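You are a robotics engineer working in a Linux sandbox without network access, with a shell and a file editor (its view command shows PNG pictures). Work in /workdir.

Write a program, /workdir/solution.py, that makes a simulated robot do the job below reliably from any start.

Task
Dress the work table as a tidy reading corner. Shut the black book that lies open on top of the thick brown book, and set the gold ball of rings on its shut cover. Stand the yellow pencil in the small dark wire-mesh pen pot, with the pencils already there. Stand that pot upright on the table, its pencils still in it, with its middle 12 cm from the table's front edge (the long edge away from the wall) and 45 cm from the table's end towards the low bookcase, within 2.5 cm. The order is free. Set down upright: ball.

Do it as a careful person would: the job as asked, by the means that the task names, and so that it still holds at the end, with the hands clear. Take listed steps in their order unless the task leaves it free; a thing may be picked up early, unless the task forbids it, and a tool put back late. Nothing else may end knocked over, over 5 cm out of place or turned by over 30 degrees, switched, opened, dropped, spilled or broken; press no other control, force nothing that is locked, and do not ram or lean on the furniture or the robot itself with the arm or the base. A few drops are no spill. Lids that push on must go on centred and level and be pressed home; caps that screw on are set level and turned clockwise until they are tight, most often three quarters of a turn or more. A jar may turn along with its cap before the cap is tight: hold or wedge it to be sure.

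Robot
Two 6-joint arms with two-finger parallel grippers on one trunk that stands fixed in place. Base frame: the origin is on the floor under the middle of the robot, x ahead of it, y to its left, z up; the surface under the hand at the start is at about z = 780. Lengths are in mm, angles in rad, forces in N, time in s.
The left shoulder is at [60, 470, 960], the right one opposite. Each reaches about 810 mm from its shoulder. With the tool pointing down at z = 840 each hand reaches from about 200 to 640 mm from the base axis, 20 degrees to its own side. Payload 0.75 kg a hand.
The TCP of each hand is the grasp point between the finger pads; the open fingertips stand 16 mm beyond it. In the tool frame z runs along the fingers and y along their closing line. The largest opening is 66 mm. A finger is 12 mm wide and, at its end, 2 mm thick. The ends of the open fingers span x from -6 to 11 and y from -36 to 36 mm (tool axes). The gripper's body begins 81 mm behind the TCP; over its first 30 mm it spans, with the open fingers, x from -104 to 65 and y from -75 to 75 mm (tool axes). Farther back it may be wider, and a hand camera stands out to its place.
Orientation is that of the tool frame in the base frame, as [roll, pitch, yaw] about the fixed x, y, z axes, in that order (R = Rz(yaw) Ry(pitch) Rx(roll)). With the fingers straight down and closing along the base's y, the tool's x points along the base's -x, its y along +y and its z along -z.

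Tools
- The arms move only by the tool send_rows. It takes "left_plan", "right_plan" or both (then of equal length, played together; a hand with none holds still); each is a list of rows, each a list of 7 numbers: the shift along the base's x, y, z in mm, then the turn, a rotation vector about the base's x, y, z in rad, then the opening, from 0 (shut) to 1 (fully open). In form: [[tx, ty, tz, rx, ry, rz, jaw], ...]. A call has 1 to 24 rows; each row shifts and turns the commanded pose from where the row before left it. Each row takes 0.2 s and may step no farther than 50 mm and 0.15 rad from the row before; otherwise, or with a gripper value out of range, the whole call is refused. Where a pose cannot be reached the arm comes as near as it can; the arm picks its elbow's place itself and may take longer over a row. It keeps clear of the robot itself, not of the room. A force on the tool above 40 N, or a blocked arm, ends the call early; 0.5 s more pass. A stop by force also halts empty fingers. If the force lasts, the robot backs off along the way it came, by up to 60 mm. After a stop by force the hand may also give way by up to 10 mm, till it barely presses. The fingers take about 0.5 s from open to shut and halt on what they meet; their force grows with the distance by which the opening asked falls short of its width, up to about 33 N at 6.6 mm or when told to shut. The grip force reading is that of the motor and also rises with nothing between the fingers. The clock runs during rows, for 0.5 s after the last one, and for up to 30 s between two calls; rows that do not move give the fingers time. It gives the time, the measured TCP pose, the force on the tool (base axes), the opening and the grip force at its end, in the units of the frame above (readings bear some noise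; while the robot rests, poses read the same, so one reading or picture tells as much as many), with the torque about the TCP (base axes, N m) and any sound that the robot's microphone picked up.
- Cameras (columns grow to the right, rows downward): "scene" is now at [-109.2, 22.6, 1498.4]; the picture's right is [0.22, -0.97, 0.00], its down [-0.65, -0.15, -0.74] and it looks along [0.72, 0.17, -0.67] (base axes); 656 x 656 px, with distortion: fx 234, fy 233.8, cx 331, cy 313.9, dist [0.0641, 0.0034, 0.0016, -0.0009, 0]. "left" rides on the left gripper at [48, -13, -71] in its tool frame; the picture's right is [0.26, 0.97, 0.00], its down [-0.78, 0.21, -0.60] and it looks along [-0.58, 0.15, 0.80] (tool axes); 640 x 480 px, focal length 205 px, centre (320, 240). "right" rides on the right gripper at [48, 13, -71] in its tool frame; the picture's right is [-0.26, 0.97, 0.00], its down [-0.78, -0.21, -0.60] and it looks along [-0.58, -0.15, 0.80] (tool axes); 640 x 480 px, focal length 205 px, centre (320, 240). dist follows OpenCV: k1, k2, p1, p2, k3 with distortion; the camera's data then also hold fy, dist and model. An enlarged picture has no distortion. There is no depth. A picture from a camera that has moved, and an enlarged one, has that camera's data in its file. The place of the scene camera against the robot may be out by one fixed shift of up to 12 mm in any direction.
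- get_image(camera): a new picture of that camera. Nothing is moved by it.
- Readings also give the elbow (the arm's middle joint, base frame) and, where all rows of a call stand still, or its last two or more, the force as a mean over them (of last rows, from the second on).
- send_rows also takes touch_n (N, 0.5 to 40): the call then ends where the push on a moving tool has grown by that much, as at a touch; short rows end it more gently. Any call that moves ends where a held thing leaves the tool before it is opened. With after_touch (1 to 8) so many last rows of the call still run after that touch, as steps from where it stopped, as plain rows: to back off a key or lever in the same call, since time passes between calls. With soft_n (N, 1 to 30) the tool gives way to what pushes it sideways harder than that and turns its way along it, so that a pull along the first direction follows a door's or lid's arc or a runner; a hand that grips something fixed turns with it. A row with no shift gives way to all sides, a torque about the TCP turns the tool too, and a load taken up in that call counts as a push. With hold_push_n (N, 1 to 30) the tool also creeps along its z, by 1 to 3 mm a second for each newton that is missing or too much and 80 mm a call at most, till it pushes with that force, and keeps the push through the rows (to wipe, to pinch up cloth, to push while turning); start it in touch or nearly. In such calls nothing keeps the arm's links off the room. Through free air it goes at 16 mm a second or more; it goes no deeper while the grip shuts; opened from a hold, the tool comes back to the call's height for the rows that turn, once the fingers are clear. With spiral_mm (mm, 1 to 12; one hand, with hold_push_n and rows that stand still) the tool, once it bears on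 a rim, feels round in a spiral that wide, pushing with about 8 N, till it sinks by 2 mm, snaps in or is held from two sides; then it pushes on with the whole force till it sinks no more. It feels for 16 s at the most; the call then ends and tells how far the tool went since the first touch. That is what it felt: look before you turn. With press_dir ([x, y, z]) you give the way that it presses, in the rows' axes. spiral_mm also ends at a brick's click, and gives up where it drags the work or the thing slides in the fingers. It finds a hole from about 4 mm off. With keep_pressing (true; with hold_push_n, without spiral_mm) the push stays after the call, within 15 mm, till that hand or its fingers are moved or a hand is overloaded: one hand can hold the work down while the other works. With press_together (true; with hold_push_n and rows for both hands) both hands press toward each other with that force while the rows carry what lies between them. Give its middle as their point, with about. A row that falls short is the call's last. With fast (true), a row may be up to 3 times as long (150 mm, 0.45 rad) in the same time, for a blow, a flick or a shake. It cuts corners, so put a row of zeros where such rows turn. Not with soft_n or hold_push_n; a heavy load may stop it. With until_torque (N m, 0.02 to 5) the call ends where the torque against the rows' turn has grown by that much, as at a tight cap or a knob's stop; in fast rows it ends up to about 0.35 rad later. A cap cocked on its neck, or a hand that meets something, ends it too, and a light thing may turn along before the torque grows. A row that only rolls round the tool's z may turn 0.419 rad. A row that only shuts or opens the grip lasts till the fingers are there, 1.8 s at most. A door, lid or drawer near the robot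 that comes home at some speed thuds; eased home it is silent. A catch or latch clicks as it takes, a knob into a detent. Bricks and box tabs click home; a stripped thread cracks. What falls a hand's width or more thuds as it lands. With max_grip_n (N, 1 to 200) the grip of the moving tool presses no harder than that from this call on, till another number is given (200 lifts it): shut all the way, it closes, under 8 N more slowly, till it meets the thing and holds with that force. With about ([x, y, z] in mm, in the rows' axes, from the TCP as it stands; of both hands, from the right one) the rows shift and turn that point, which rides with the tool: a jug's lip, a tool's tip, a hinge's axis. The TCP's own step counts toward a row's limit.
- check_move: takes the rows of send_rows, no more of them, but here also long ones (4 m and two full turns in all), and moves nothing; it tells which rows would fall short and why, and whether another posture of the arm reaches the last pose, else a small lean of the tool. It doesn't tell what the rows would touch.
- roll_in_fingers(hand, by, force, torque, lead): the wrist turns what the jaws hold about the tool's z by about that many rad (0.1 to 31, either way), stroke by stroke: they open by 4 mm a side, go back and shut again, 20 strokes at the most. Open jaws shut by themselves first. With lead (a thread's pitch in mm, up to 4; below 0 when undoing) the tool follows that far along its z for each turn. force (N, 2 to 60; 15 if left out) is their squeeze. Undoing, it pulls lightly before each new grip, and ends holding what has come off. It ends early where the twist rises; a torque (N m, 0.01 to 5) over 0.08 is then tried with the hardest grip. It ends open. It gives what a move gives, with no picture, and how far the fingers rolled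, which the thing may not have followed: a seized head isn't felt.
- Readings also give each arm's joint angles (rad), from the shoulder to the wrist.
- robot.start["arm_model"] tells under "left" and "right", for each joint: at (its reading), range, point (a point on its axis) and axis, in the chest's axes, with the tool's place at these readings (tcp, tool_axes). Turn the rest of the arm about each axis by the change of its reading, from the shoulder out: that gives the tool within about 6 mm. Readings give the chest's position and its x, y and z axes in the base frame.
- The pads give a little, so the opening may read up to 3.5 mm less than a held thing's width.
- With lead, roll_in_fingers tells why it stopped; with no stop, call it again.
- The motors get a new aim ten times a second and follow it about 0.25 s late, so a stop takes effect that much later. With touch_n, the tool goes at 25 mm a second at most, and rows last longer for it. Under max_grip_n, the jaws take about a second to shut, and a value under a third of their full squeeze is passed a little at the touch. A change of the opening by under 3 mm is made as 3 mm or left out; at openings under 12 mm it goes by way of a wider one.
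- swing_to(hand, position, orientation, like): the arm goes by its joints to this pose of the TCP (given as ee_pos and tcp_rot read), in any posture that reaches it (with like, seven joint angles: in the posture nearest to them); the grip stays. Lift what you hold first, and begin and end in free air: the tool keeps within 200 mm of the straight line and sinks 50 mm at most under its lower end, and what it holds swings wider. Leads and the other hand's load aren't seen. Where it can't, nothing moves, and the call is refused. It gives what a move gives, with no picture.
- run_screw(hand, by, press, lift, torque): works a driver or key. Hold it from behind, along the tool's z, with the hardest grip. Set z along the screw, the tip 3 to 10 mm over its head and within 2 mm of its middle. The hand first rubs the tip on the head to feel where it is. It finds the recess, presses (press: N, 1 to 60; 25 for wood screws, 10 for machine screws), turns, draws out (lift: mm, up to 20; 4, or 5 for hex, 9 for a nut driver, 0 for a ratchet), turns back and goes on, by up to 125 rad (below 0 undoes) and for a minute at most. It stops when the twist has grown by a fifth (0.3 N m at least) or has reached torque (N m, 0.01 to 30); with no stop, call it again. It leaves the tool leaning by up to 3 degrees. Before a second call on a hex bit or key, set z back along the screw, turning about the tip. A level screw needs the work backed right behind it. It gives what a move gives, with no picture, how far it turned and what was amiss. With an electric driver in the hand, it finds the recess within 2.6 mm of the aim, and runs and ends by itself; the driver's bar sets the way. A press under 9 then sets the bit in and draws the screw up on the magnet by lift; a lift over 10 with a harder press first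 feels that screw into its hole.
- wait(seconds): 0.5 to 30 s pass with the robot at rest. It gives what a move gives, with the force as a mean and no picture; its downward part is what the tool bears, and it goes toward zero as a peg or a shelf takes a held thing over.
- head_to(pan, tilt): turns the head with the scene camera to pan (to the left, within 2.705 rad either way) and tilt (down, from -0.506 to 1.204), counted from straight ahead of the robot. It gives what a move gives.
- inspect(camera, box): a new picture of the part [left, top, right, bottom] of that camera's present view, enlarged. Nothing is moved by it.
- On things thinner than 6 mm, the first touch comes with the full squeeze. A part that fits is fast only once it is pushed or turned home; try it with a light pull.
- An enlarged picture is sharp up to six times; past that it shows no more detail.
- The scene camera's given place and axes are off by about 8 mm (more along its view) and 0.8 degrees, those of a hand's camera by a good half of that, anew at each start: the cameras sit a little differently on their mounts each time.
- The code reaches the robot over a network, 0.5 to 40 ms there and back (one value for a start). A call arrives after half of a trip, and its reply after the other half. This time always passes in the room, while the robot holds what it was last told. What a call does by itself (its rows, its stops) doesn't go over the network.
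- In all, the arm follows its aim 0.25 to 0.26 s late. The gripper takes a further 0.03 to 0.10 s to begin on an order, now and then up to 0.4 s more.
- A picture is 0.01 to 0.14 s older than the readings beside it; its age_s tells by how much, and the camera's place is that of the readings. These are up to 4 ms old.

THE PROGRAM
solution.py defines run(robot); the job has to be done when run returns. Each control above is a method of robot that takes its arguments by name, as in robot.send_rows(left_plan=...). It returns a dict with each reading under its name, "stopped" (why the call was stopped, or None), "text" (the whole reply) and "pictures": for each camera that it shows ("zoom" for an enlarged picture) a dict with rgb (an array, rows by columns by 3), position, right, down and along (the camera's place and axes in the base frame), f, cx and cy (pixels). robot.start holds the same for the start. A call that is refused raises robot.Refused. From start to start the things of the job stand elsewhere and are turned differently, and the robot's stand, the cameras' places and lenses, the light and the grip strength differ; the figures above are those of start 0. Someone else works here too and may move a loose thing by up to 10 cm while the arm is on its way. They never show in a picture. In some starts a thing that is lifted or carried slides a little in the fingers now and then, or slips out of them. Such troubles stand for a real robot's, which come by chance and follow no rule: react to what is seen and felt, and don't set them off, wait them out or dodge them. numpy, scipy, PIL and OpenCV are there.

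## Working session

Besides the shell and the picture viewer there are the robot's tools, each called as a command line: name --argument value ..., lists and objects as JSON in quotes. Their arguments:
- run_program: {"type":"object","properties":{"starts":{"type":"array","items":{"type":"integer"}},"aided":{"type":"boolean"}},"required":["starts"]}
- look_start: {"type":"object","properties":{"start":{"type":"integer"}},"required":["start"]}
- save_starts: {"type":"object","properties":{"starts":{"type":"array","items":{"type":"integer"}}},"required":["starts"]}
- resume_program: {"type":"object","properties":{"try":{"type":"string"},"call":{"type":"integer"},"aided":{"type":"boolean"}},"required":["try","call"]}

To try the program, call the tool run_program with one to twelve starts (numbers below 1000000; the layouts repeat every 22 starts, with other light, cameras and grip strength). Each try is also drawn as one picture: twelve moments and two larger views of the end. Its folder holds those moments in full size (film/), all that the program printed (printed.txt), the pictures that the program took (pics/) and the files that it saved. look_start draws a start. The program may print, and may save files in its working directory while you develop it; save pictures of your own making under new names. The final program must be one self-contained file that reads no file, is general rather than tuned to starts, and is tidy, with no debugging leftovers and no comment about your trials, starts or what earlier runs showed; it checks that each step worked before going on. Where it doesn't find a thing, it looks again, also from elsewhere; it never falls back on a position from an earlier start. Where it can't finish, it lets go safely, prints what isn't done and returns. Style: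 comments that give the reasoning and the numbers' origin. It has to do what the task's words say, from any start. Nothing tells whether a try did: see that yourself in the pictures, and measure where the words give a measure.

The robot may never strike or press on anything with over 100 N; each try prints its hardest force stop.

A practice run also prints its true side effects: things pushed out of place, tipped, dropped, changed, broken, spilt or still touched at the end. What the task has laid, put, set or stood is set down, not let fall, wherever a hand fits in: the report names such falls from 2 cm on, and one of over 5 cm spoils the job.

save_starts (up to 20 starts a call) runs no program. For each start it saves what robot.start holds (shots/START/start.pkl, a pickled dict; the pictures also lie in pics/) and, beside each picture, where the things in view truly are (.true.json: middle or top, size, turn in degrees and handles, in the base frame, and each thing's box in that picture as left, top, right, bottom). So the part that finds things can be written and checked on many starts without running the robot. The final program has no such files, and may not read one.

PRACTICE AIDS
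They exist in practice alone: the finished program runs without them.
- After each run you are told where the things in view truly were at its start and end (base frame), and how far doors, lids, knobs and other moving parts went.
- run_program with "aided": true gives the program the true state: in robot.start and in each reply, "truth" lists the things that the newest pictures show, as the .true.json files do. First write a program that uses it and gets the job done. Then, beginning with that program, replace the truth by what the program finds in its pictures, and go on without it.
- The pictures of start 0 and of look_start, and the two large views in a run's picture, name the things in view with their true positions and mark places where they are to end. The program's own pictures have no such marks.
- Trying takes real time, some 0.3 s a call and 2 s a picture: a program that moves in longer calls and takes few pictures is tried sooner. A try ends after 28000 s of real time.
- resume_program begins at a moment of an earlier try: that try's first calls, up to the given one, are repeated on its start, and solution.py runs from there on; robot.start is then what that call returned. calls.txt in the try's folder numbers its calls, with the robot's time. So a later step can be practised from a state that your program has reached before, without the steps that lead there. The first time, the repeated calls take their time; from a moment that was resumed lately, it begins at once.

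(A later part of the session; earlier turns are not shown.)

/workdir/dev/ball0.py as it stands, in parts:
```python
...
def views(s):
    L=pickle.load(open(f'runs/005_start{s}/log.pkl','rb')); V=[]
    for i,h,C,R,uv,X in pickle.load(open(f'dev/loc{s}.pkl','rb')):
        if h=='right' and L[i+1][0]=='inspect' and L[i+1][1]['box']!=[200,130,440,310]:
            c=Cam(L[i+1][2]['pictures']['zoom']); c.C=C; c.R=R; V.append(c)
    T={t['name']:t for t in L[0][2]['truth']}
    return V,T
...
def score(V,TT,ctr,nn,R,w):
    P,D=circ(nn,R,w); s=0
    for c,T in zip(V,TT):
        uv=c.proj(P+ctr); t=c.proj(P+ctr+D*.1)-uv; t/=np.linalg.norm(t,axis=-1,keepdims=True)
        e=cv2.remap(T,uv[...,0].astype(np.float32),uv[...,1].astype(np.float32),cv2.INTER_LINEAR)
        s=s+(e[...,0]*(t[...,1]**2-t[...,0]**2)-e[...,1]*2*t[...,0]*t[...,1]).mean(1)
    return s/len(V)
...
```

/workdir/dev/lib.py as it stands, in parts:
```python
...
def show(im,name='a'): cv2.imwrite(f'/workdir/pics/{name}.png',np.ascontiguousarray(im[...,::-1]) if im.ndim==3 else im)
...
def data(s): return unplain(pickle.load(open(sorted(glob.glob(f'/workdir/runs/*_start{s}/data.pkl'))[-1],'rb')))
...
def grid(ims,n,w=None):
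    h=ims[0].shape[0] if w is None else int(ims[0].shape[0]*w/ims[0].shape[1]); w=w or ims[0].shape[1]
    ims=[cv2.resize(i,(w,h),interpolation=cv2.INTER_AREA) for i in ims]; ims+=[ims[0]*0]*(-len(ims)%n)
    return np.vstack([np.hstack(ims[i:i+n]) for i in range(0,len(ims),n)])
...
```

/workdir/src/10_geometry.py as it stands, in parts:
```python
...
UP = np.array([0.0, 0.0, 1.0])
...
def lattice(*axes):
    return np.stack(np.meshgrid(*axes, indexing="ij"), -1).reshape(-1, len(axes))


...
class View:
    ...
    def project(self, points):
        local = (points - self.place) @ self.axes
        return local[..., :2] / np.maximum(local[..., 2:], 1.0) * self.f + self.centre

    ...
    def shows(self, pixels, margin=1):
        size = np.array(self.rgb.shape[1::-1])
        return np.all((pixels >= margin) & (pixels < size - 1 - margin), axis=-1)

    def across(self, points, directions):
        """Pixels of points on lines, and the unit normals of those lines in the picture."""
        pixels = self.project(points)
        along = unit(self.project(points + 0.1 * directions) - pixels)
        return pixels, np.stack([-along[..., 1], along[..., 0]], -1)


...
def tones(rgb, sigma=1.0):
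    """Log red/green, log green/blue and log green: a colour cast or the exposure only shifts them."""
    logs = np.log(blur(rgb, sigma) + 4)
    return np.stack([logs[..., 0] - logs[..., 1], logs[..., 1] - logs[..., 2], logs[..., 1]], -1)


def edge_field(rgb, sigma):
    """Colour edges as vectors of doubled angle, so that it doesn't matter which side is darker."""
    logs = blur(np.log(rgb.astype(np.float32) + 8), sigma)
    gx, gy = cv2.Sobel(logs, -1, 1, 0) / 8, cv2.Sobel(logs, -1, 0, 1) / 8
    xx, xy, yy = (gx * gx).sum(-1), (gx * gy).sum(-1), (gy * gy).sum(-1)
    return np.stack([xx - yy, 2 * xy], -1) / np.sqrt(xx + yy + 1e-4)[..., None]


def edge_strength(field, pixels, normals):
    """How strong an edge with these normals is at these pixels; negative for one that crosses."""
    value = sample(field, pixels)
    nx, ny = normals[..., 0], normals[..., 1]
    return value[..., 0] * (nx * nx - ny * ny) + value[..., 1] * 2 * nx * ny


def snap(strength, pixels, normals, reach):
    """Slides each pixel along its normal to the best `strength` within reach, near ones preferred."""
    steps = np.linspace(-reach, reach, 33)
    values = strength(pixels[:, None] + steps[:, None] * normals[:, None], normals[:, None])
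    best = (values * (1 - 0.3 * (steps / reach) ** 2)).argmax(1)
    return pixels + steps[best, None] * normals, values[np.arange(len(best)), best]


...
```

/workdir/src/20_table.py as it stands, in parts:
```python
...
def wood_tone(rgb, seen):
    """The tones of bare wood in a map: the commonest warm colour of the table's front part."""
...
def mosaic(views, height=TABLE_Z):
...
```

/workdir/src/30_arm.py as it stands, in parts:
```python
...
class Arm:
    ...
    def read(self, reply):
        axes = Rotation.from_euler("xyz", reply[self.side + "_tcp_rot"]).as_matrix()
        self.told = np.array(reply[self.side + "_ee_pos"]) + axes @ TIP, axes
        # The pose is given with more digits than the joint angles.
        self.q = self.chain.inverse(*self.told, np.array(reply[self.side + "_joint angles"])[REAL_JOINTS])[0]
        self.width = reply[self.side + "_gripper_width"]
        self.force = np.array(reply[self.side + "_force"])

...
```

run_program --starts '[2,3,5,12,16,19]' --aided true

```text
start 2: the program ran to its end; ended at 94 s after 79 calls; force stops 0; side effects: none; picture: runs/010_start2/film.png
truly, at the start (base frame, mm): pencil middle [538.0, 144.0, 784.0], turned -43.0 degrees; pen pot middle [530.0, 0.0, 829.0], turned -90.0 degrees; cover of marsh and meadowsweet middle [346.0, -201.0, 841.0], turned to 179.0 degrees (shut 0.0, open 185.0); ring ball ornament middle [274.0, -204.0, 810.0], turned 98.0 degrees; book middle [479.0, -201.0, 825.0], turned -90.0 degrees; work table top top [616.0, -150.0, 780.0], turned -90.0 degrees; pages of marsh and meadowsweet middle [477.0, -201.0, 833.0], turned to -0.0 degrees (shut 0.0, open 180.0); cover of the far side of the moor middle [474.0, -200.0, 819.0], turned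 to -0.0 degrees (shut 0.0, open 185.0); pages of the far side of the moor middle [468.0, -200.0, 809.0], turned to -0.0 degrees (shut 0.0, open 180.0); book middle [470.0, -200.0, 790.0], turned -90.0 degrees; outer swivel ring middle [274.0, -204.0, 810.0], turned to 64.8 degrees (shut 0.0, open 360.0); inner swivel ring middle [274.0, -204.0, 810.0], turned to -10.3 degrees (shut 0.0, open 360.0); middle swivel ring middle [274.0, -204.0, 810.0], turned to 28.2 degrees (shut 0.0, open 360.0); pencil middle [520.0, -16.0, 857.0], turned -91.0 degrees; loan card middle [530.0, -410.0, 781.0], turned -96.0 degrees; pencil middle [533.0, -17.0, 856.0], turned -99.0 degrees
truly, at the end (base frame, mm): pencil middle [538.0, 144.0, 784.0], turned -43.0 degrees; pen pot middle [530.0, 0.0, 829.0], turned -90.0 degrees; cover of marsh and meadowsweet middle [346.0, -201.0, 841.0], turned to 179.0 degrees (shut 0.0, open 185.0); ring ball ornament middle [274.0, -204.0, 810.0], turned 98.0 degrees; book middle [479.0, -201.0, 825.0], turned -90.0 degrees; work table top top [616.0, -150.0, 780.0], turned -90.0 degrees; outer swivel ring middle [274.0, -204.0, 810.0], turned to 64.8 degrees (shut 0.0, open 360.0); inner swivel ring middle [274.0, -204.0, 810.0], turned to -10.3 degrees (shut 0.0, open 360.0); middle swivel ring middle [274.0, -204.0, 810.0], turned to 28.2 degrees (shut 0.0, open 360.0); pages of marsh and meadowsweet middle [477.0, -201.0, 833.0], turned to -0.0 degrees (shut 0.0, open 180.0); cover of the far side of the moor middle [474.0, -200.0, 819.0], turned to -0.0 degrees (shut 0.0, open 185.0); pages of the far side of the moor middle [468.0, -200.0, 809.0], turned to -0.0 degrees (shut 0.0, open 180.0); book middle [470.0, -200.0, 790.0], turned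 -90.0 degrees; pencil middle [520.0, -16.0, 857.0], turned -91.0 degrees; pencil middle [533.0, -17.0, 856.0], turned -99.0 degrees; loan card middle [530.0, -410.0, 781.0], turned -96.0 degrees
truly, parts that move: cover of marsh and meadowsweet turns from 0 (shut) to 185 (open) degrees: 179 at the start, 179 to 179 on the way, 179 at the end; pages of marsh and meadowsweet turns from 0 (shut) to 180 (open) degrees: -0 at the start, -0 to -0 on the way, -0 at the end; cover of the far side of the moor turns from 0 (shut) to 185 (open) degrees: -0 at the start, -0 to -0 on the way, -0 at the end; pages of the far side of the moor turns from 0 (shut) to 180 (open) degrees: -0 at the start, -0 to -0 on the way, -0 at the end; outer swivel ring turns from 0 (shut) to 360 (open) degrees: 64.8 at the start, 64.8 to 64.8 on the way, 64.8 at the end; inner swivel ring turns from 0 (shut) to 360 (open) degrees: -10.3 at the start, -10.3 to -10.3 on the way, -10.3 at the end; middle swivel ring turns from 0 (shut) to 360 (open) degrees: 28.2 at the start, 28.2 to 28.2 on the way, 28.2 at the end; lamp shade turns from 0 (shut) to 55 (open) degrees: -0 at the start, -0 to -0 on the way, -0 at the end
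[ 3. 29. 17.  5.  8.  2.] [ 3. 27. 19.  7.  2.  2.] 2/6 6/3 3/5 3/1

start 3: the program ran to its end; ended at 90 s after 72 calls; force stops 0; side effects: none; picture: runs/010_start3/film.png
truly, at the start (base frame, mm): pencil middle [565.0, 171.0, 784.0], turned 30.0 degrees; pen pot middle [530.0, 50.0, 829.0], turned -90.0 degrees; cover of marsh and meadowsweet middle [611.0, -151.0, 834.0], turned to 185.0 degrees (shut 0.0, open 185.0); ring ball ornament middle [316.0, -203.0, 828.0], turned -52.0 degrees; book middle [478.0, -146.0, 825.0], turned 88.0 degrees; outer swivel ring middle [316.0, -203.0, 828.0], turned to -0.0 degrees (shut 0.0, open 360.0); middle swivel ring middle [316.0, -203.0, 828.0], turned to -0.0 degrees (shut 0.0, open 360.0); inner swivel ring middle [316.0, -203.0, 828.0], turned to -0.0 degrees (shut 0.0, open 360.0); pages of marsh and meadowsweet middle [480.0, -146.0, 833.0], turned to -0.0 degrees (shut 0.0, open 180.0); cover of the far side of the moor middle [474.0, -150.0, 819.0], turned to -0.0 degrees (shut 0.0, open 185.0); pencil middle [520.0, 34.0, 857.0], turned -91.0 degrees; pages of the far side of the moor middle [468.0, -150.0, 809.0], turned to -0.0 degrees (shut 0.0, open 180.0); pencil middle [533.0, 33.0, 856.0], turned -99.0 degrees; book middle [470.0, -150.0, 790.0], turned -90.0 degrees
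truly, at the end (base frame, mm): pencil middle [565.0, 171.0, 784.0], turned 30.0 degrees; pen pot middle [530.0, 50.0, 829.0], turned -90.0 degrees; cover of marsh and meadowsweet middle [611.0, -151.0, 834.0], turned to 185.0 degrees (shut 0.0, open 185.0); ring ball ornament middle [316.0, -203.0, 828.0], turned -52.0 degrees; book middle [478.0, -146.0, 825.0], turned 88.0 degrees; outer swivel ring middle [316.0, -203.0, 828.0], turned to -0.0 degrees (shut 0.0, open 360.0); middle swivel ring middle [316.0, -203.0, 828.0], turned to -0.0 degrees (shut 0.0, open 360.0); inner swivel ring middle [316.0, -203.0, 828.0], turned to -0.0 degrees (shut 0.0, open 360.0); pages of marsh and meadowsweet middle [480.0, -146.0, 833.0], turned to -0.0 degrees (shut 0.0, open 180.0); cover of the far side of the moor middle [474.0, -150.0, 819.0], turned to -0.0 degrees (shut 0.0, open 185.0); pages of the far side of the moor middle [468.0, -150.0, 809.0], turned to -0.0 degrees (shut 0.0, open 180.0); book middle [470.0, -150.0, 790.0], turned -90.0 degrees; loan card middle [530.0, -360.0, 781.0], turned -96.0 degrees; pencil middle [520.0, 34.0, 857.0], turned -91.0 degrees; pencil middle [533.0, 33.0, 856.0], turned -99.0 degrees; loan card middle [635.0, -350.0, 781.0], turned -86.0 degrees
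truly, parts that move: cover of marsh and meadowsweet turns from 0 (shut) to 185 (open) degrees: 185 at the start, 185 to 185 on the way, 185 at the end; outer swivel ring turns from 0 (shut) to 360 (open) degrees: -0 at the start, -0 to -0 on the way, -0 at the end; middle swivel ring turns from 0 (shut) to 360 (open) degrees: -0 at the start, -0 to -0 on the way, -0 at the end; inner swivel ring turns from 0 (shut) to 360 (open) degrees: -0 at the start, -0 to -0 on the way, -0 at the end; pages of marsh and meadowsweet turns from 0 (shut) to 180 (open) degrees: -0 at the start, -0 to -0 on the way, -0 at the end; cover of the far side of the moor turns from 0 (shut) to 185 (open) degrees: -0 at the start, -0 to -0 on the way, -0 at the end; pages of the far side of the moor turns from 0 (shut) to 180 (open) degrees: -0 at the start, -0 to -0 on the way, -0 at the end; embosser lever turns from 0 (shut) to 34 (open) degrees: -0 at the start, -0 to -0 on the way, -0 at the end
[ 4. 27. 14.  3.  5.  4.] [ 2. 27. 19.  6.  5.  2.] 2/1 7/1 3/4 2/3

start 5: the program ran to its end; ended at 84 s after 71 calls; force stops 0; side effects: none; picture: runs/010_start5/film.png
truly, at the start (base frame, mm): pencil middle [537.0, 259.0, 786.0], turned 55.0 degrees; pen pot middle [530.0, 100.0, 829.0], turned -90.0 degrees; cover of marsh and meadowsweet middle [348.0, -101.0, 852.0], turned to 169.5 degrees (shut 0.0, open 185.0); ring ball ornament middle [277.0, -237.0, 829.0], turned 129.0 degrees; book middle [479.0, -101.0, 825.0], turned -90.0 degrees; work table top top [616.0, -50.0, 780.0], turned -90.0 degrees; inner swivel ring middle [277.0, -237.0, 829.0], turned to 0.4 degrees (shut 0.0, open 360.0); middle swivel ring middle [277.0, -237.0, 829.0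], turned to 0.0 degrees (shut 0.0, open 360.0); outer swivel ring middle [277.0, -237.0, 829.0], turned to 0.4 degrees (shut 0.0, open 360.0); pages of marsh and meadowsweet middle [477.0, -101.0, 833.0], turned to -0.0 degrees (shut 0.0, open 180.0); cover of the far side of the moor middle [474.0, -100.0, 819.0], turned to -0.0 degrees (shut 0.0, open 185.0); pages of the far side of the moor middle [468.0, -100.0, 809.0], turned to -0.0 degrees (shut 0.0, open 180.0); loan card middle [530.0, -310.0, 781.0], turned -96.0 degrees; pencil middle [520.0, 84.0, 857.0], turned -91.0 degrees; pencil middle [533.0, 83.0, 856.0], turned -99.0 degrees
truly, at the end (base frame, mm): pencil middle [537.0, 259.0, 786.0], turned 55.0 degrees; pen pot middle [530.0, 100.0, 829.0], turned -90.0 degrees; cover of marsh and meadowsweet middle [348.0, -101.0, 852.0], turned to 169.5 degrees (shut 0.0, open 185.0); ring ball ornament middle [277.0, -237.0, 829.0], turned 129.0 degrees; book middle [479.0, -101.0, 825.0], turned -90.0 degrees; work table top top [616.0, -50.0, 780.0], turned -90.0 degrees; inner swivel ring middle [277.0, -237.0, 829.0], turned to 0.4 degrees (shut 0.0, open 360.0); middle swivel ring middle [277.0, -237.0, 829.0], turned to 0.0 degrees (shut 0.0, open 360.0); outer swivel ring middle [277.0, -237.0, 829.0], turned to 0.4 degrees (shut 0.0, open 360.0); pages of marsh and meadowsweet middle [477.0, -101.0, 833.0], turned to -0.0 degrees (shut 0.0, open 180.0); cover of the far side of the moor middle [474.0, -100.0, 819.0], turned to -0.0 degrees (shut 0.0, open 185.0); pages of the far side of the moor middle [468.0, -100.0, 809.0], turned to -0.0 degrees (shut 0.0, open 180.0); book middle [470.0, -100.0, 790.0], turned -90.0 degrees; loan card middle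 [530.0, -310.0, 781.0], turned -96.0 degrees; rubber stamp middle [605.0, -415.0, 819.0], turned -78.0 degrees; sponge middle [520.0, -525.0, 796.0]
truly, parts that move: cover of marsh and meadowsweet turns from 0 (shut) to 185 (open) degrees: 169.5 at the start, 169.5 to 169.5 on the way, 169.5 at the end; inner swivel ring turns from 0 (shut) to 360 (open) degrees: 0.4 at the start, 0.4 to 0.4 on the way, 0.4 at the end; middle swivel ring turns from 0 (shut) to 360 (open) degrees: 0 at the start, 0 to 0 on the way, 0 at the end; outer swivel ring turns from 0 (shut) to 360 (open) degrees: 0.4 at the start, 0.4 to 0.4 on the way, 0.4 at the end; pages of marsh and meadowsweet turns from 0 (shut) to 180 (open) degrees: -0 at the start, -0 to -0 on the way, -0 at the end; cover of the far side of the moor turns from 0 (shut) to 185 (open) degrees: -0 at the start, -0 to -0 on the way, -0 at the end; pages of the far side of the moor turns from 0 (shut) to 180 (open) degrees: -0 at the start, -0 to -0 on the way, -0 at the end; spray bottle trigger turns from 0 (shut) to 20 (open) degrees: -0 at the start, -0 to -0 on the way, -0 at the end
[ 3. 23. 16.  6.  5.  2.] [ 4. 23. 14.  8.  7.  3.] 1/2 6/4 3/1 2/1

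start 12: the program ran to its end; ended at 95 s after 83 calls; force stops 0; side effects: none; picture: runs/010_start12/film.png
truly, at the start (base frame, mm): pencil middle [548.0, 130.0, 784.0], turned -90.0 degrees; pen pot middle [530.0, 0.0, 829.0], turned -90.0 degrees; cover of marsh and meadowsweet middle [346.0, -199.0, 834.0], turned to 185.0 degrees (shut 0.0, open 185.0); ring ball ornament middle [317.0, -394.0, 829.0], turned -48.0 degrees; book middle [479.0, -201.0, 825.0], turned -91.0 degrees; work table top top [616.0, -150.0, 780.0], turned -90.0 degrees; pages of marsh and meadowsweet middle [477.0, -201.0, 833.0], turned to -0.0 degrees (shut 0.0, open 180.0); cover of the far side of the moor middle [474.0, -200.0, 819.0], turned to -0.0 degrees (shut 0.0, open 185.0); outer swivel ring middle [317.0, -394.0, 829.0], turned to -0.0 degrees (shut 0.0, open 360.0); middle swivel ring middle [317.0, -394.0, 829.0], turned to 0.0 degrees (shut 0.0, open 360.0); inner swivel ring middle [317.0, -394.0, 829.0], turned to -0.0 degrees (shut 0.0, open 360.0); pages of the far side of the moor middle [468.0, -200.0, 809.0], turned to -0.0 degrees (shut 0.0, open 180.0); book middle [470.0, -200.0, 790.0], turned -90.0 degrees; pencil middle [520.0, -16.0, 857.0], turned -91.0 degrees; pencil middle [533.0, -17.0, 856.0], turned -99.0 degrees; loan card middle [530.0, -410.0, 781.0], turned -96.0 degrees
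truly, at the end (base frame, mm): pencil middle [548.0, 130.0, 784.0], turned -90.0 degrees; pen pot middle [530.0, 0.0, 829.0], turned -90.0 degrees; cover of marsh and meadowsweet middle [346.0, -199.0, 834.0], turned to 185.0 degrees (shut 0.0, open 185.0); ring ball ornament middle [317.0, -394.0, 829.0], turned -48.0 degrees; book middle [479.0, -201.0, 825.0], turned -91.0 degrees; work table top top [616.0, -150.0, 780.0], turned -90.0 degrees; middle swivel ring middle [317.0, -394.0, 829.0], turned to 0.0 degrees (shut 0.0, open 360.0); inner swivel ring middle [317.0, -394.0, 829.0], turned to -0.0 degrees (shut 0.0, open 360.0); outer swivel ring middle [317.0, -394.0, 829.0], turned to -0.0 degrees (shut 0.0, open 360.0); loan card middle [530.0, -410.0, 781.0], turned -96.0 degrees; pages of marsh and meadowsweet middle [477.0, -201.0, 833.0], turned to -0.0 degrees (shut 0.0, open 180.0); cover of the far side of the moor middle [474.0, -200.0, 819.0], turned to -0.0 degrees (shut 0.0, open 185.0); pages of the far side of the moor middle [468.0, -200.0, 809.0], turned to -0.0 degrees (shut 0.0, open 180.0); book middle [470.0, -200.0, 790.0], turned -90.0 degrees; sponge middle [520.0, -625.0, 796.0]; rubber stamp middle [605.0, -515.0, 819.0], turned -78.0 degrees
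truly, parts that move: cover of marsh and meadowsweet turns from 0 (shut) to 185 (open) degrees: 185 at the start, 185 to 185 on the way, 185 at the end; pages of marsh and meadowsweet turns from 0 (shut) to 180 (open) degrees: -0 at the start, -0 to -0 on the way, -0 at the end; cover of the far side of the moor turns from 0 (shut) to 185 (open) degrees: -0 at the start, -0 to -0 on the way, -0 at the end; outer swivel ring turns from 0 (shut) to 360 (open) degrees: -0 at the start, -0 to -0 on the way, -0 at the end; middle swivel ring turns from 0 (shut) to 360 (open) degrees: 0 at the start, 0 to 0 on the way, 0 at the end; inner swivel ring turns from 0 (shut) to 360 (open) degrees: -0 at the start, -0 to -0 on the way, -0 at the end; pages of the far side of the moor turns from 0 (shut) to 180 (open) degrees: -0 at the start, -0 to -0 on the way, -0 at the end
[ 4. 29. 13.  3.  6.  5.] [ 4. 27. 20.  6.  3.  2.] 1/2 7/8F 2/6 3/3

start 16: the program ran to its end; ended at 97 s after 84 calls; force stops 0; side effects: none; picture: runs/010_start16/film.png
truly, at the start (base frame, mm): pencil middle [597.0, 190.0, 785.0], turned 71.0 degrees; pen pot middle [580.0, 50.0, 829.0], turned -90.0 degrees; cover of marsh and meadowsweet middle [400.0, -151.0, 859.0], turned to 163.3 degrees (shut 0.0, open 185.0); ring ball ornament middle [332.0, -92.0, 828.0], turned -65.0 degrees; book middle [529.0, -151.0, 825.0], turned -90.0 degrees; work table top top [666.0, -100.0, 780.0], turned -90.0 degrees; outer swivel ring middle [332.0, -92.0, 828.0], turned to -0.0 degrees (shut 0.0, open 360.0); middle swivel ring middle [332.0, -92.0, 828.0], turned to -0.0 degrees (shut 0.0, open 360.0); inner swivel ring middle [332.0, -92.0, 828.0], turned to -0.0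 degrees (shut 0.0, open 360.0); pages of marsh and meadowsweet middle [527.0, -151.0, 833.0], turned to -0.0 degrees (shut 0.0, open 180.0); cover of the far side of the moor middle [524.0, -150.0, 819.0], turned to -0.0 degrees (shut 0.0, open 185.0); pages of the far side of the moor middle [518.0, -150.0, 809.0], turned to -0.0 degrees (shut 0.0, open 180.0); book middle [520.0, -150.0, 790.0], turned -90.0 degrees; pencil middle [570.0, 34.0, 857.0], turned -91.0 degrees; pencil middle [583.0, 33.0, 856.0], turned -99.0 degrees
truly, at the end (base frame, mm): pencil middle [597.0, 190.0, 785.0], turned 71.0 degrees; pen pot middle [580.0, 50.0, 829.0], turned -90.0 degrees; cover of marsh and meadowsweet middle [400.0, -151.0, 859.0], turned to 163.3 degrees (shut 0.0, open 185.0); ring ball ornament middle [332.0, -92.0, 828.0], turned -65.0 degrees; book middle [529.0, -151.0, 825.0], turned -90.0 degrees; work table top top [666.0, -100.0, 780.0], turned -90.0 degrees; outer swivel ring middle [332.0, -92.0, 828.0], turned to -0.0 degrees (shut 0.0, open 360.0); middle swivel ring middle [332.0, -92.0, 828.0], turned to -0.0 degrees (shut 0.0, open 360.0); inner swivel ring middle [332.0, -92.0, 828.0], turned to -0.0 degrees (shut 0.0, open 360.0); pages of marsh and meadowsweet middle [527.0, -151.0, 833.0], turned to -0.0 degrees (shut 0.0, open 180.0); cover of the far side of the moor middle [524.0, -150.0, 819.0], turned to -0.0 degrees (shut 0.0, open 185.0); pages of the far side of the moor middle [518.0, -150.0, 809.0], turned to -0.0 degrees (shut 0.0, open 180.0); book middle [520.0, -150.0, 790.0], turned -90.0 degrees; pencil middle [570.0, 34.0, 857.0], turned -91.0 degrees; pencil middle [583.0, 33.0, 856.0], turned -99.0 degrees; loan card middle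 [580.0, -360.0, 781.0], turned -96.0 degrees
truly, parts that move: cover of marsh and meadowsweet turns from 0 (shut) to 185 (open) degrees: 163.3 at the start, 163.3 to 163.3 on the way, 163.3 at the end; outer swivel ring turns from 0 (shut) to 360 (open) degrees: -0 at the start, -0 to -0 on the way, -0 at the end; middle swivel ring turns from 0 (shut) to 360 (open) degrees: -0 at the start, -0 to -0 on the way, -0 at the end; inner swivel ring turns from 0 (shut) to 360 (open) degrees: -0 at the start, -0 to -0 on the way, -0 at the end; pages of marsh and meadowsweet turns from 0 (shut) to 180 (open) degrees: -0 at the start, -0 to -0 on the way, -0 at the end; cover of the far side of the moor turns from 0 (shut) to 185 (open) degrees: -0 at the start, -0 to -0 on the way, -0 at the end; pages of the far side of the moor turns from 0 (shut) to 180 (open) degrees: -0 at the start, -0 to -0 on the way, -0 at the end; left work table drawer slides from 0 (shut) to 637 (open) mm: 0 at the start, 0 to 0 on the way, 0 at the end
[ 5. 28. 18.  6.  5.  4.] [ 2. 21. 10. 10. 12.  2.] 5/7 5/5 4/8F 2/1

start 19: the program ran to its end; ended at 98 s after 83 calls; force stops 0; side effects: none; picture: runs/010_start19/film.png
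truly, at the start (base frame, mm): pencil middle [605.0, 223.0, 784.0], turned 22.0 degrees; pen pot middle [580.0, 100.0, 829.0], turned -90.0 degrees; cover of marsh and meadowsweet middle [397.0, -100.0, 834.0], turned to 185.0 degrees (shut 0.0, open 185.0); ring ball ornament middle [355.0, -290.0, 813.0], turned -54.0 degrees; book middle [530.0, -101.0, 825.0], turned -90.0 degrees; work table top top [666.0, -50.0, 780.0], turned -90.0 degrees; middle swivel ring middle [355.0, -290.0, 813.0], turned to -56.2 degrees (shut 0.0, open 360.0); inner swivel ring middle [355.0, -290.0, 813.0], turned to -2.6 degrees (shut 0.0, open 360.0); outer swivel ring middle [355.0, -290.0, 813.0], turned to -24.5 degrees (shut 0.0, open 360.0); pages of marsh and meadowsweet middle [528.0, -101.0, 833.0], turned to -0.0 degrees (shut 0.0, open 180.0); cover of the far side of the moor middle [524.0, -100.0, 819.0], turned to -0.0 degrees (shut 0.0, open 185.0); pencil middle [570.0, 84.0, 857.0], turned -91.0 degrees; pencil middle [583.0, 83.0, 856.0], turned -99.0 degrees
truly, at the end (base frame, mm): pencil middle [605.0, 223.0, 784.0], turned 22.0 degrees; pen pot middle [580.0, 100.0, 829.0], turned -90.0 degrees; cover of marsh and meadowsweet middle [397.0, -100.0, 834.0], turned to 185.0 degrees (shut 0.0, open 185.0); ring ball ornament middle [355.0, -290.0, 813.0], turned -54.0 degrees; book middle [530.0, -101.0, 825.0], turned -90.0 degrees; work table top top [666.0, -50.0, 780.0], turned -90.0 degrees; middle swivel ring middle [355.0, -290.0, 813.0], turned to -56.2 degrees (shut 0.0, open 360.0); inner swivel ring middle [355.0, -290.0, 813.0], turned to -2.6 degrees (shut 0.0, open 360.0); outer swivel ring middle [355.0, -290.0, 813.0], turned to -24.5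 degrees (shut 0.0, open 360.0); pages of marsh and meadowsweet middle [528.0, -101.0, 833.0], turned to -0.0 degrees (shut 0.0, open 180.0); loan card middle [580.0, -310.0, 781.0], turned -96.0 degrees; cover of the far side of the moor middle [524.0, -100.0, 819.0], turned to -0.0 degrees (shut 0.0, open 185.0); pages of the far side of the moor middle [518.0, -100.0, 809.0], turned to -0.0 degrees (shut 0.0, open 180.0); book middle [520.0, -100.0, 790.0], turned -90.0 degrees; sponge middle [570.0, -525.0, 796.0]; rubber stamp middle [655.0, -415.0, 819.0], turned -78.0 degrees
truly, parts that move: cover of marsh and meadowsweet turns from 0 (shut) to 185 (open) degrees: 185 at the start, 185 to 185 on the way, 185 at the end; middle swivel ring turns from 0 (shut) to 360 (open) degrees: -56.2 at the start, -56.2 to -56.2 on the way, -56.2 at the end; inner swivel ring turns from 0 (shut) to 360 (open) degrees: -2.6 at the start, -2.6 to -2.6 on the way, -2.6 at the end; outer swivel ring turns from 0 (shut) to 360 (open) degrees: -24.5 at the start, -24.5 to -24.5 on the way, -24.5 at the end; pages of marsh and meadowsweet turns from 0 (shut) to 180 (open) degrees: -0 at the start, -0 to -0 on the way, -0 at the end; cover of the far side of the moor turns from 0 (shut) to 185 (open) degrees: -0 at the start, -0 to -0 on the way, -0 at the end; spray bottle trigger turns from 0 (shut) to 20 (open) degrees: -0 at the start, -0 to -0 on the way, -0 at the end; pages of the far side of the moor turns from 0 (shut) to 180 (open) degrees: -0 at the start, -0 to -0 on the way, -0 at the end
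[ 4. 24. 13.  4.  6.  2.] [ 2. 23. 16.  7.  7.  2.] 2/8F 10/3 2/7 2/2
```

```bash
cd /workdir; python - <<'EOF'
exec(open('/workdir/dev/lib.py').read())
ims=[]
for s in (2,3,5,12,16,19):
    D=data(s); rgb,seen=mosaic(D['sweep']); ims.append(np.ascontiguousarray(rgb[::-1,::-1][100:,100:1450]))
    tone,wood=wood_tone(rgb,seen); print(s,np.round(wood,2).tolist(),[v.rgb.shape for v in D['sweep']][0])
show(grid(ims,2,780))
EOF
```

```text
2 [0.18000000715255737, 0.23000000417232513, 5.079999923706055] (656, 656, 3)
3 [0.1899999976158142, 0.20999999344348907, 5.170000076293945] (656, 656, 3)
5 [0.20999999344348907, 0.2199999988079071, 5.139999866485596] (656, 656, 3)
12 [0.15000000596046448, 0.20000000298023224, 5.099999904632568] (656, 656, 3)
16 [0.17000000178813934, 0.18000000715255737, 5.289999961853027] (656, 656, 3)
19 [0.17000000178813934, 0.1899999976158142, 5.170000076293945] (656, 656, 3)
```

View /workdir/pics/a.png

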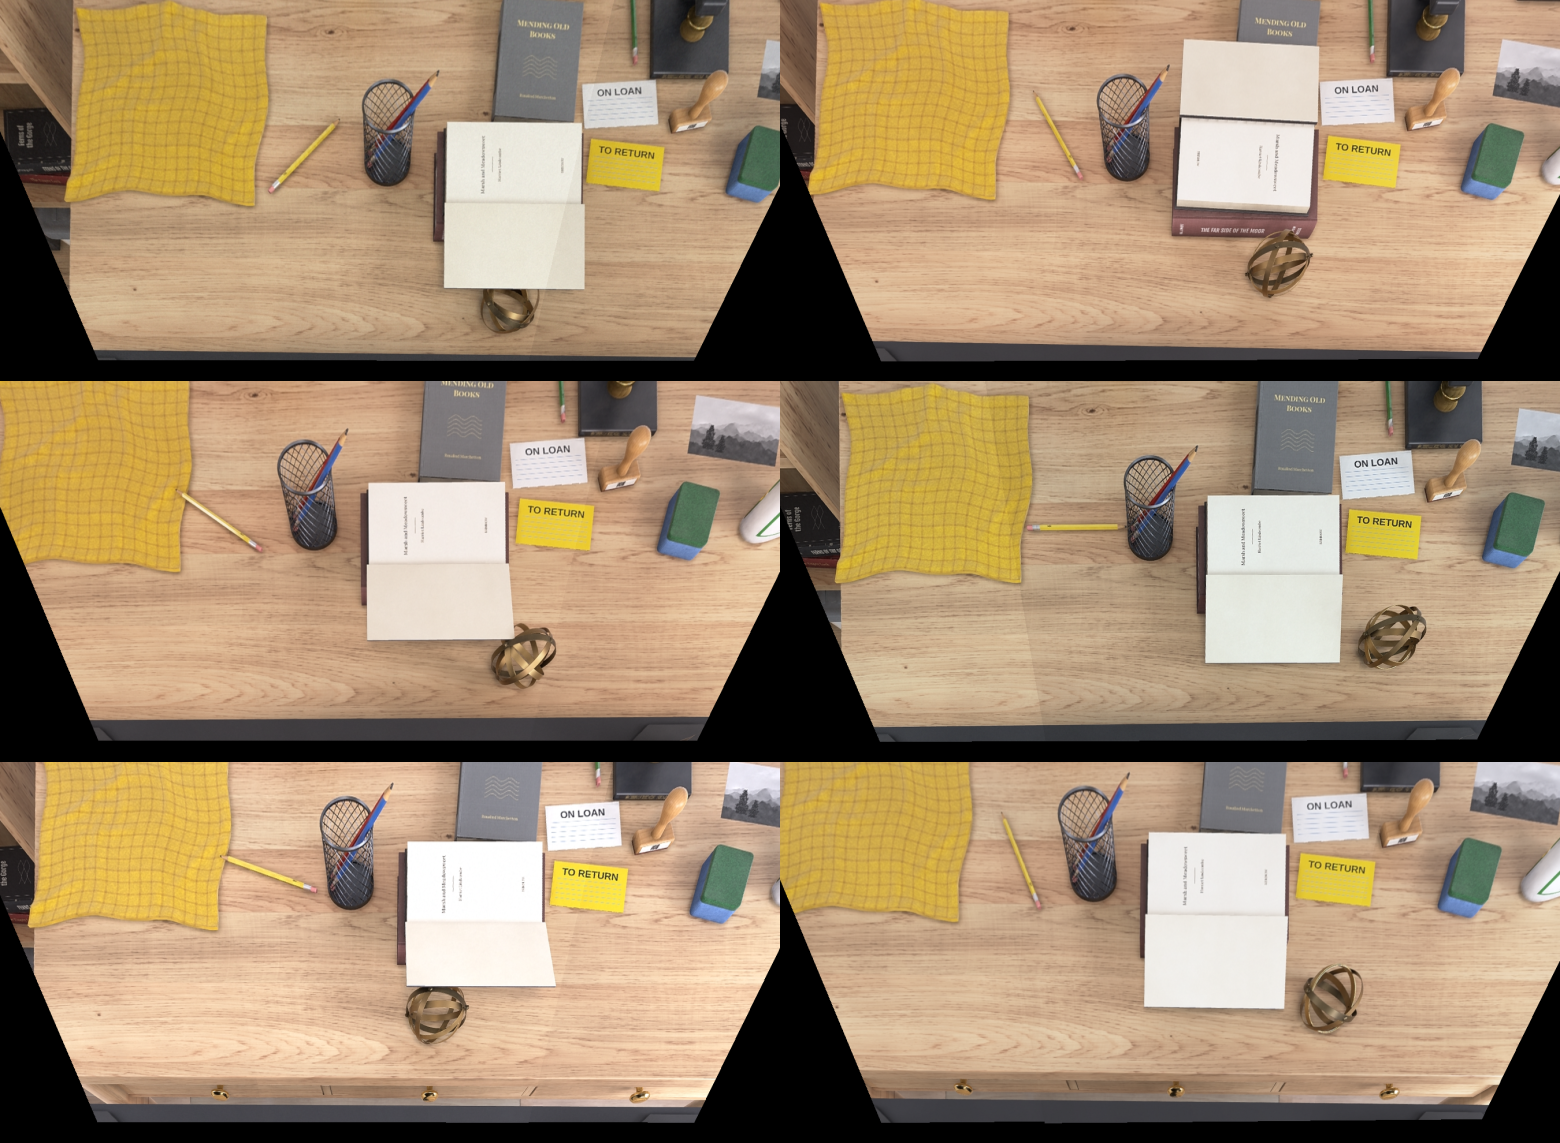

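```bash
cd /workdir; cat >> src/10_geometry.py <<'EOF'


def ring(radius, count):
    """Points on a level circle round the origin, and its directions there."""
    angles = np.linspace(0, 2 * np.pi, count, endpoint=False)
    out = np.column_stack([np.cos(angles), np.sin(angles), 0 * angles])
    return radius * out, np.cross(UP, out)


def climb(score, x, steps, halvings=4):
    """Pattern search for the highest score; `score` takes a list of parameter sets."""
    moves = lattice(*[(0, -1, 1)] * len(x)) * np.asarray(steps, float)
    for _ in range(halvings + 1):
        for _ in range(8):
            values = score(x + moves)
            x = x + moves[values.argmax()]
            if values.argmax() == 0:
                break
        moves = moves / 2
    return x, values.max()


def fit_edges(views, model, x, spread, reaches):
    """Fits a model's edges to those in the views. model(x, view) gives points on its edges, their
    directions and which are in sight; spread is how far x may be off, and the reaches (mm) how
    far edges are sought in each round. Gives x and the share of the points that found an edge."""
    fields = [edge_field(view.rgb, 1.2) for view in views]
    first, spread = np.array(x, float), np.asarray(spread, float)
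    for reach in reaches:
        found, wanted = [], 0
        for view, field in zip(views, fields):
            points, directions, clear = model(x, view)
            pixels, normals = view.across(points, directions)
            scale = view.f / np.median((points - view.place) @ view.axes[:, 2])
            edges, strength = snap(lambda p, n: edge_strength(field, p, n), pixels, normals, reach * scale)
            clear = clear & view.shows(pixels)
            found.append((edges, normals / scale, clear & (strength > 0.012)))
            wanted += clear.sum()

        def misfit(u):
            parts = [((view.project(model(first + u * spread, view, sight=False)[0]) - edges) * normals).sum(1)[good]
                     for view, (edges, normals, good) in zip(views, found)]
            return np.concatenate([np.concatenate(parts) / (0.2 * reach), u])

        fit = least_squares(misfit, (x - first) / spread, loss="cauchy", max_nfev=12)
        x = first + fit.x * spread
    return x, np.sum(abs(fit.fun[:-len(x)]) < 2) / max(wanted, 1)
EOF
cat > dev/cue.py <<'EOF'
exec(open('/workdir/dev/lib.py').read())
def rel(v,s=1.):
    tone=tones(v.rgb,s); warm=(tone[...,0]+tone[...,1]>.15)&(tone[...,1]<.5)&(tone[...,2]>4.3)
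    return tone-np.median(tone[warm],axis=0)
ims=[]
for s,k in ((5,'pencil'),(12,'pencil'),(16,'pencil'),(5,'hpencil'),(19,'ball')):
    D=data(s); v=D[k] if k[0]!='h' else D[k][0][1]; t=rel(v)
    g=lambda x:np.repeat(np.clip(x*255,0,255).astype(np.uint8)[...,None],3,-1)
    ims.append([cv2.resize(i,(300,300),interpolation=cv2.INTER_AREA) for i in(v.rgb,g(t[...,0]*2+.5),g(t[...,1]+.2))])
show(np.hstack([np.vstack(i) for i in ims]))
EOF
python dev/cue.py
```

```text
(no output)
```

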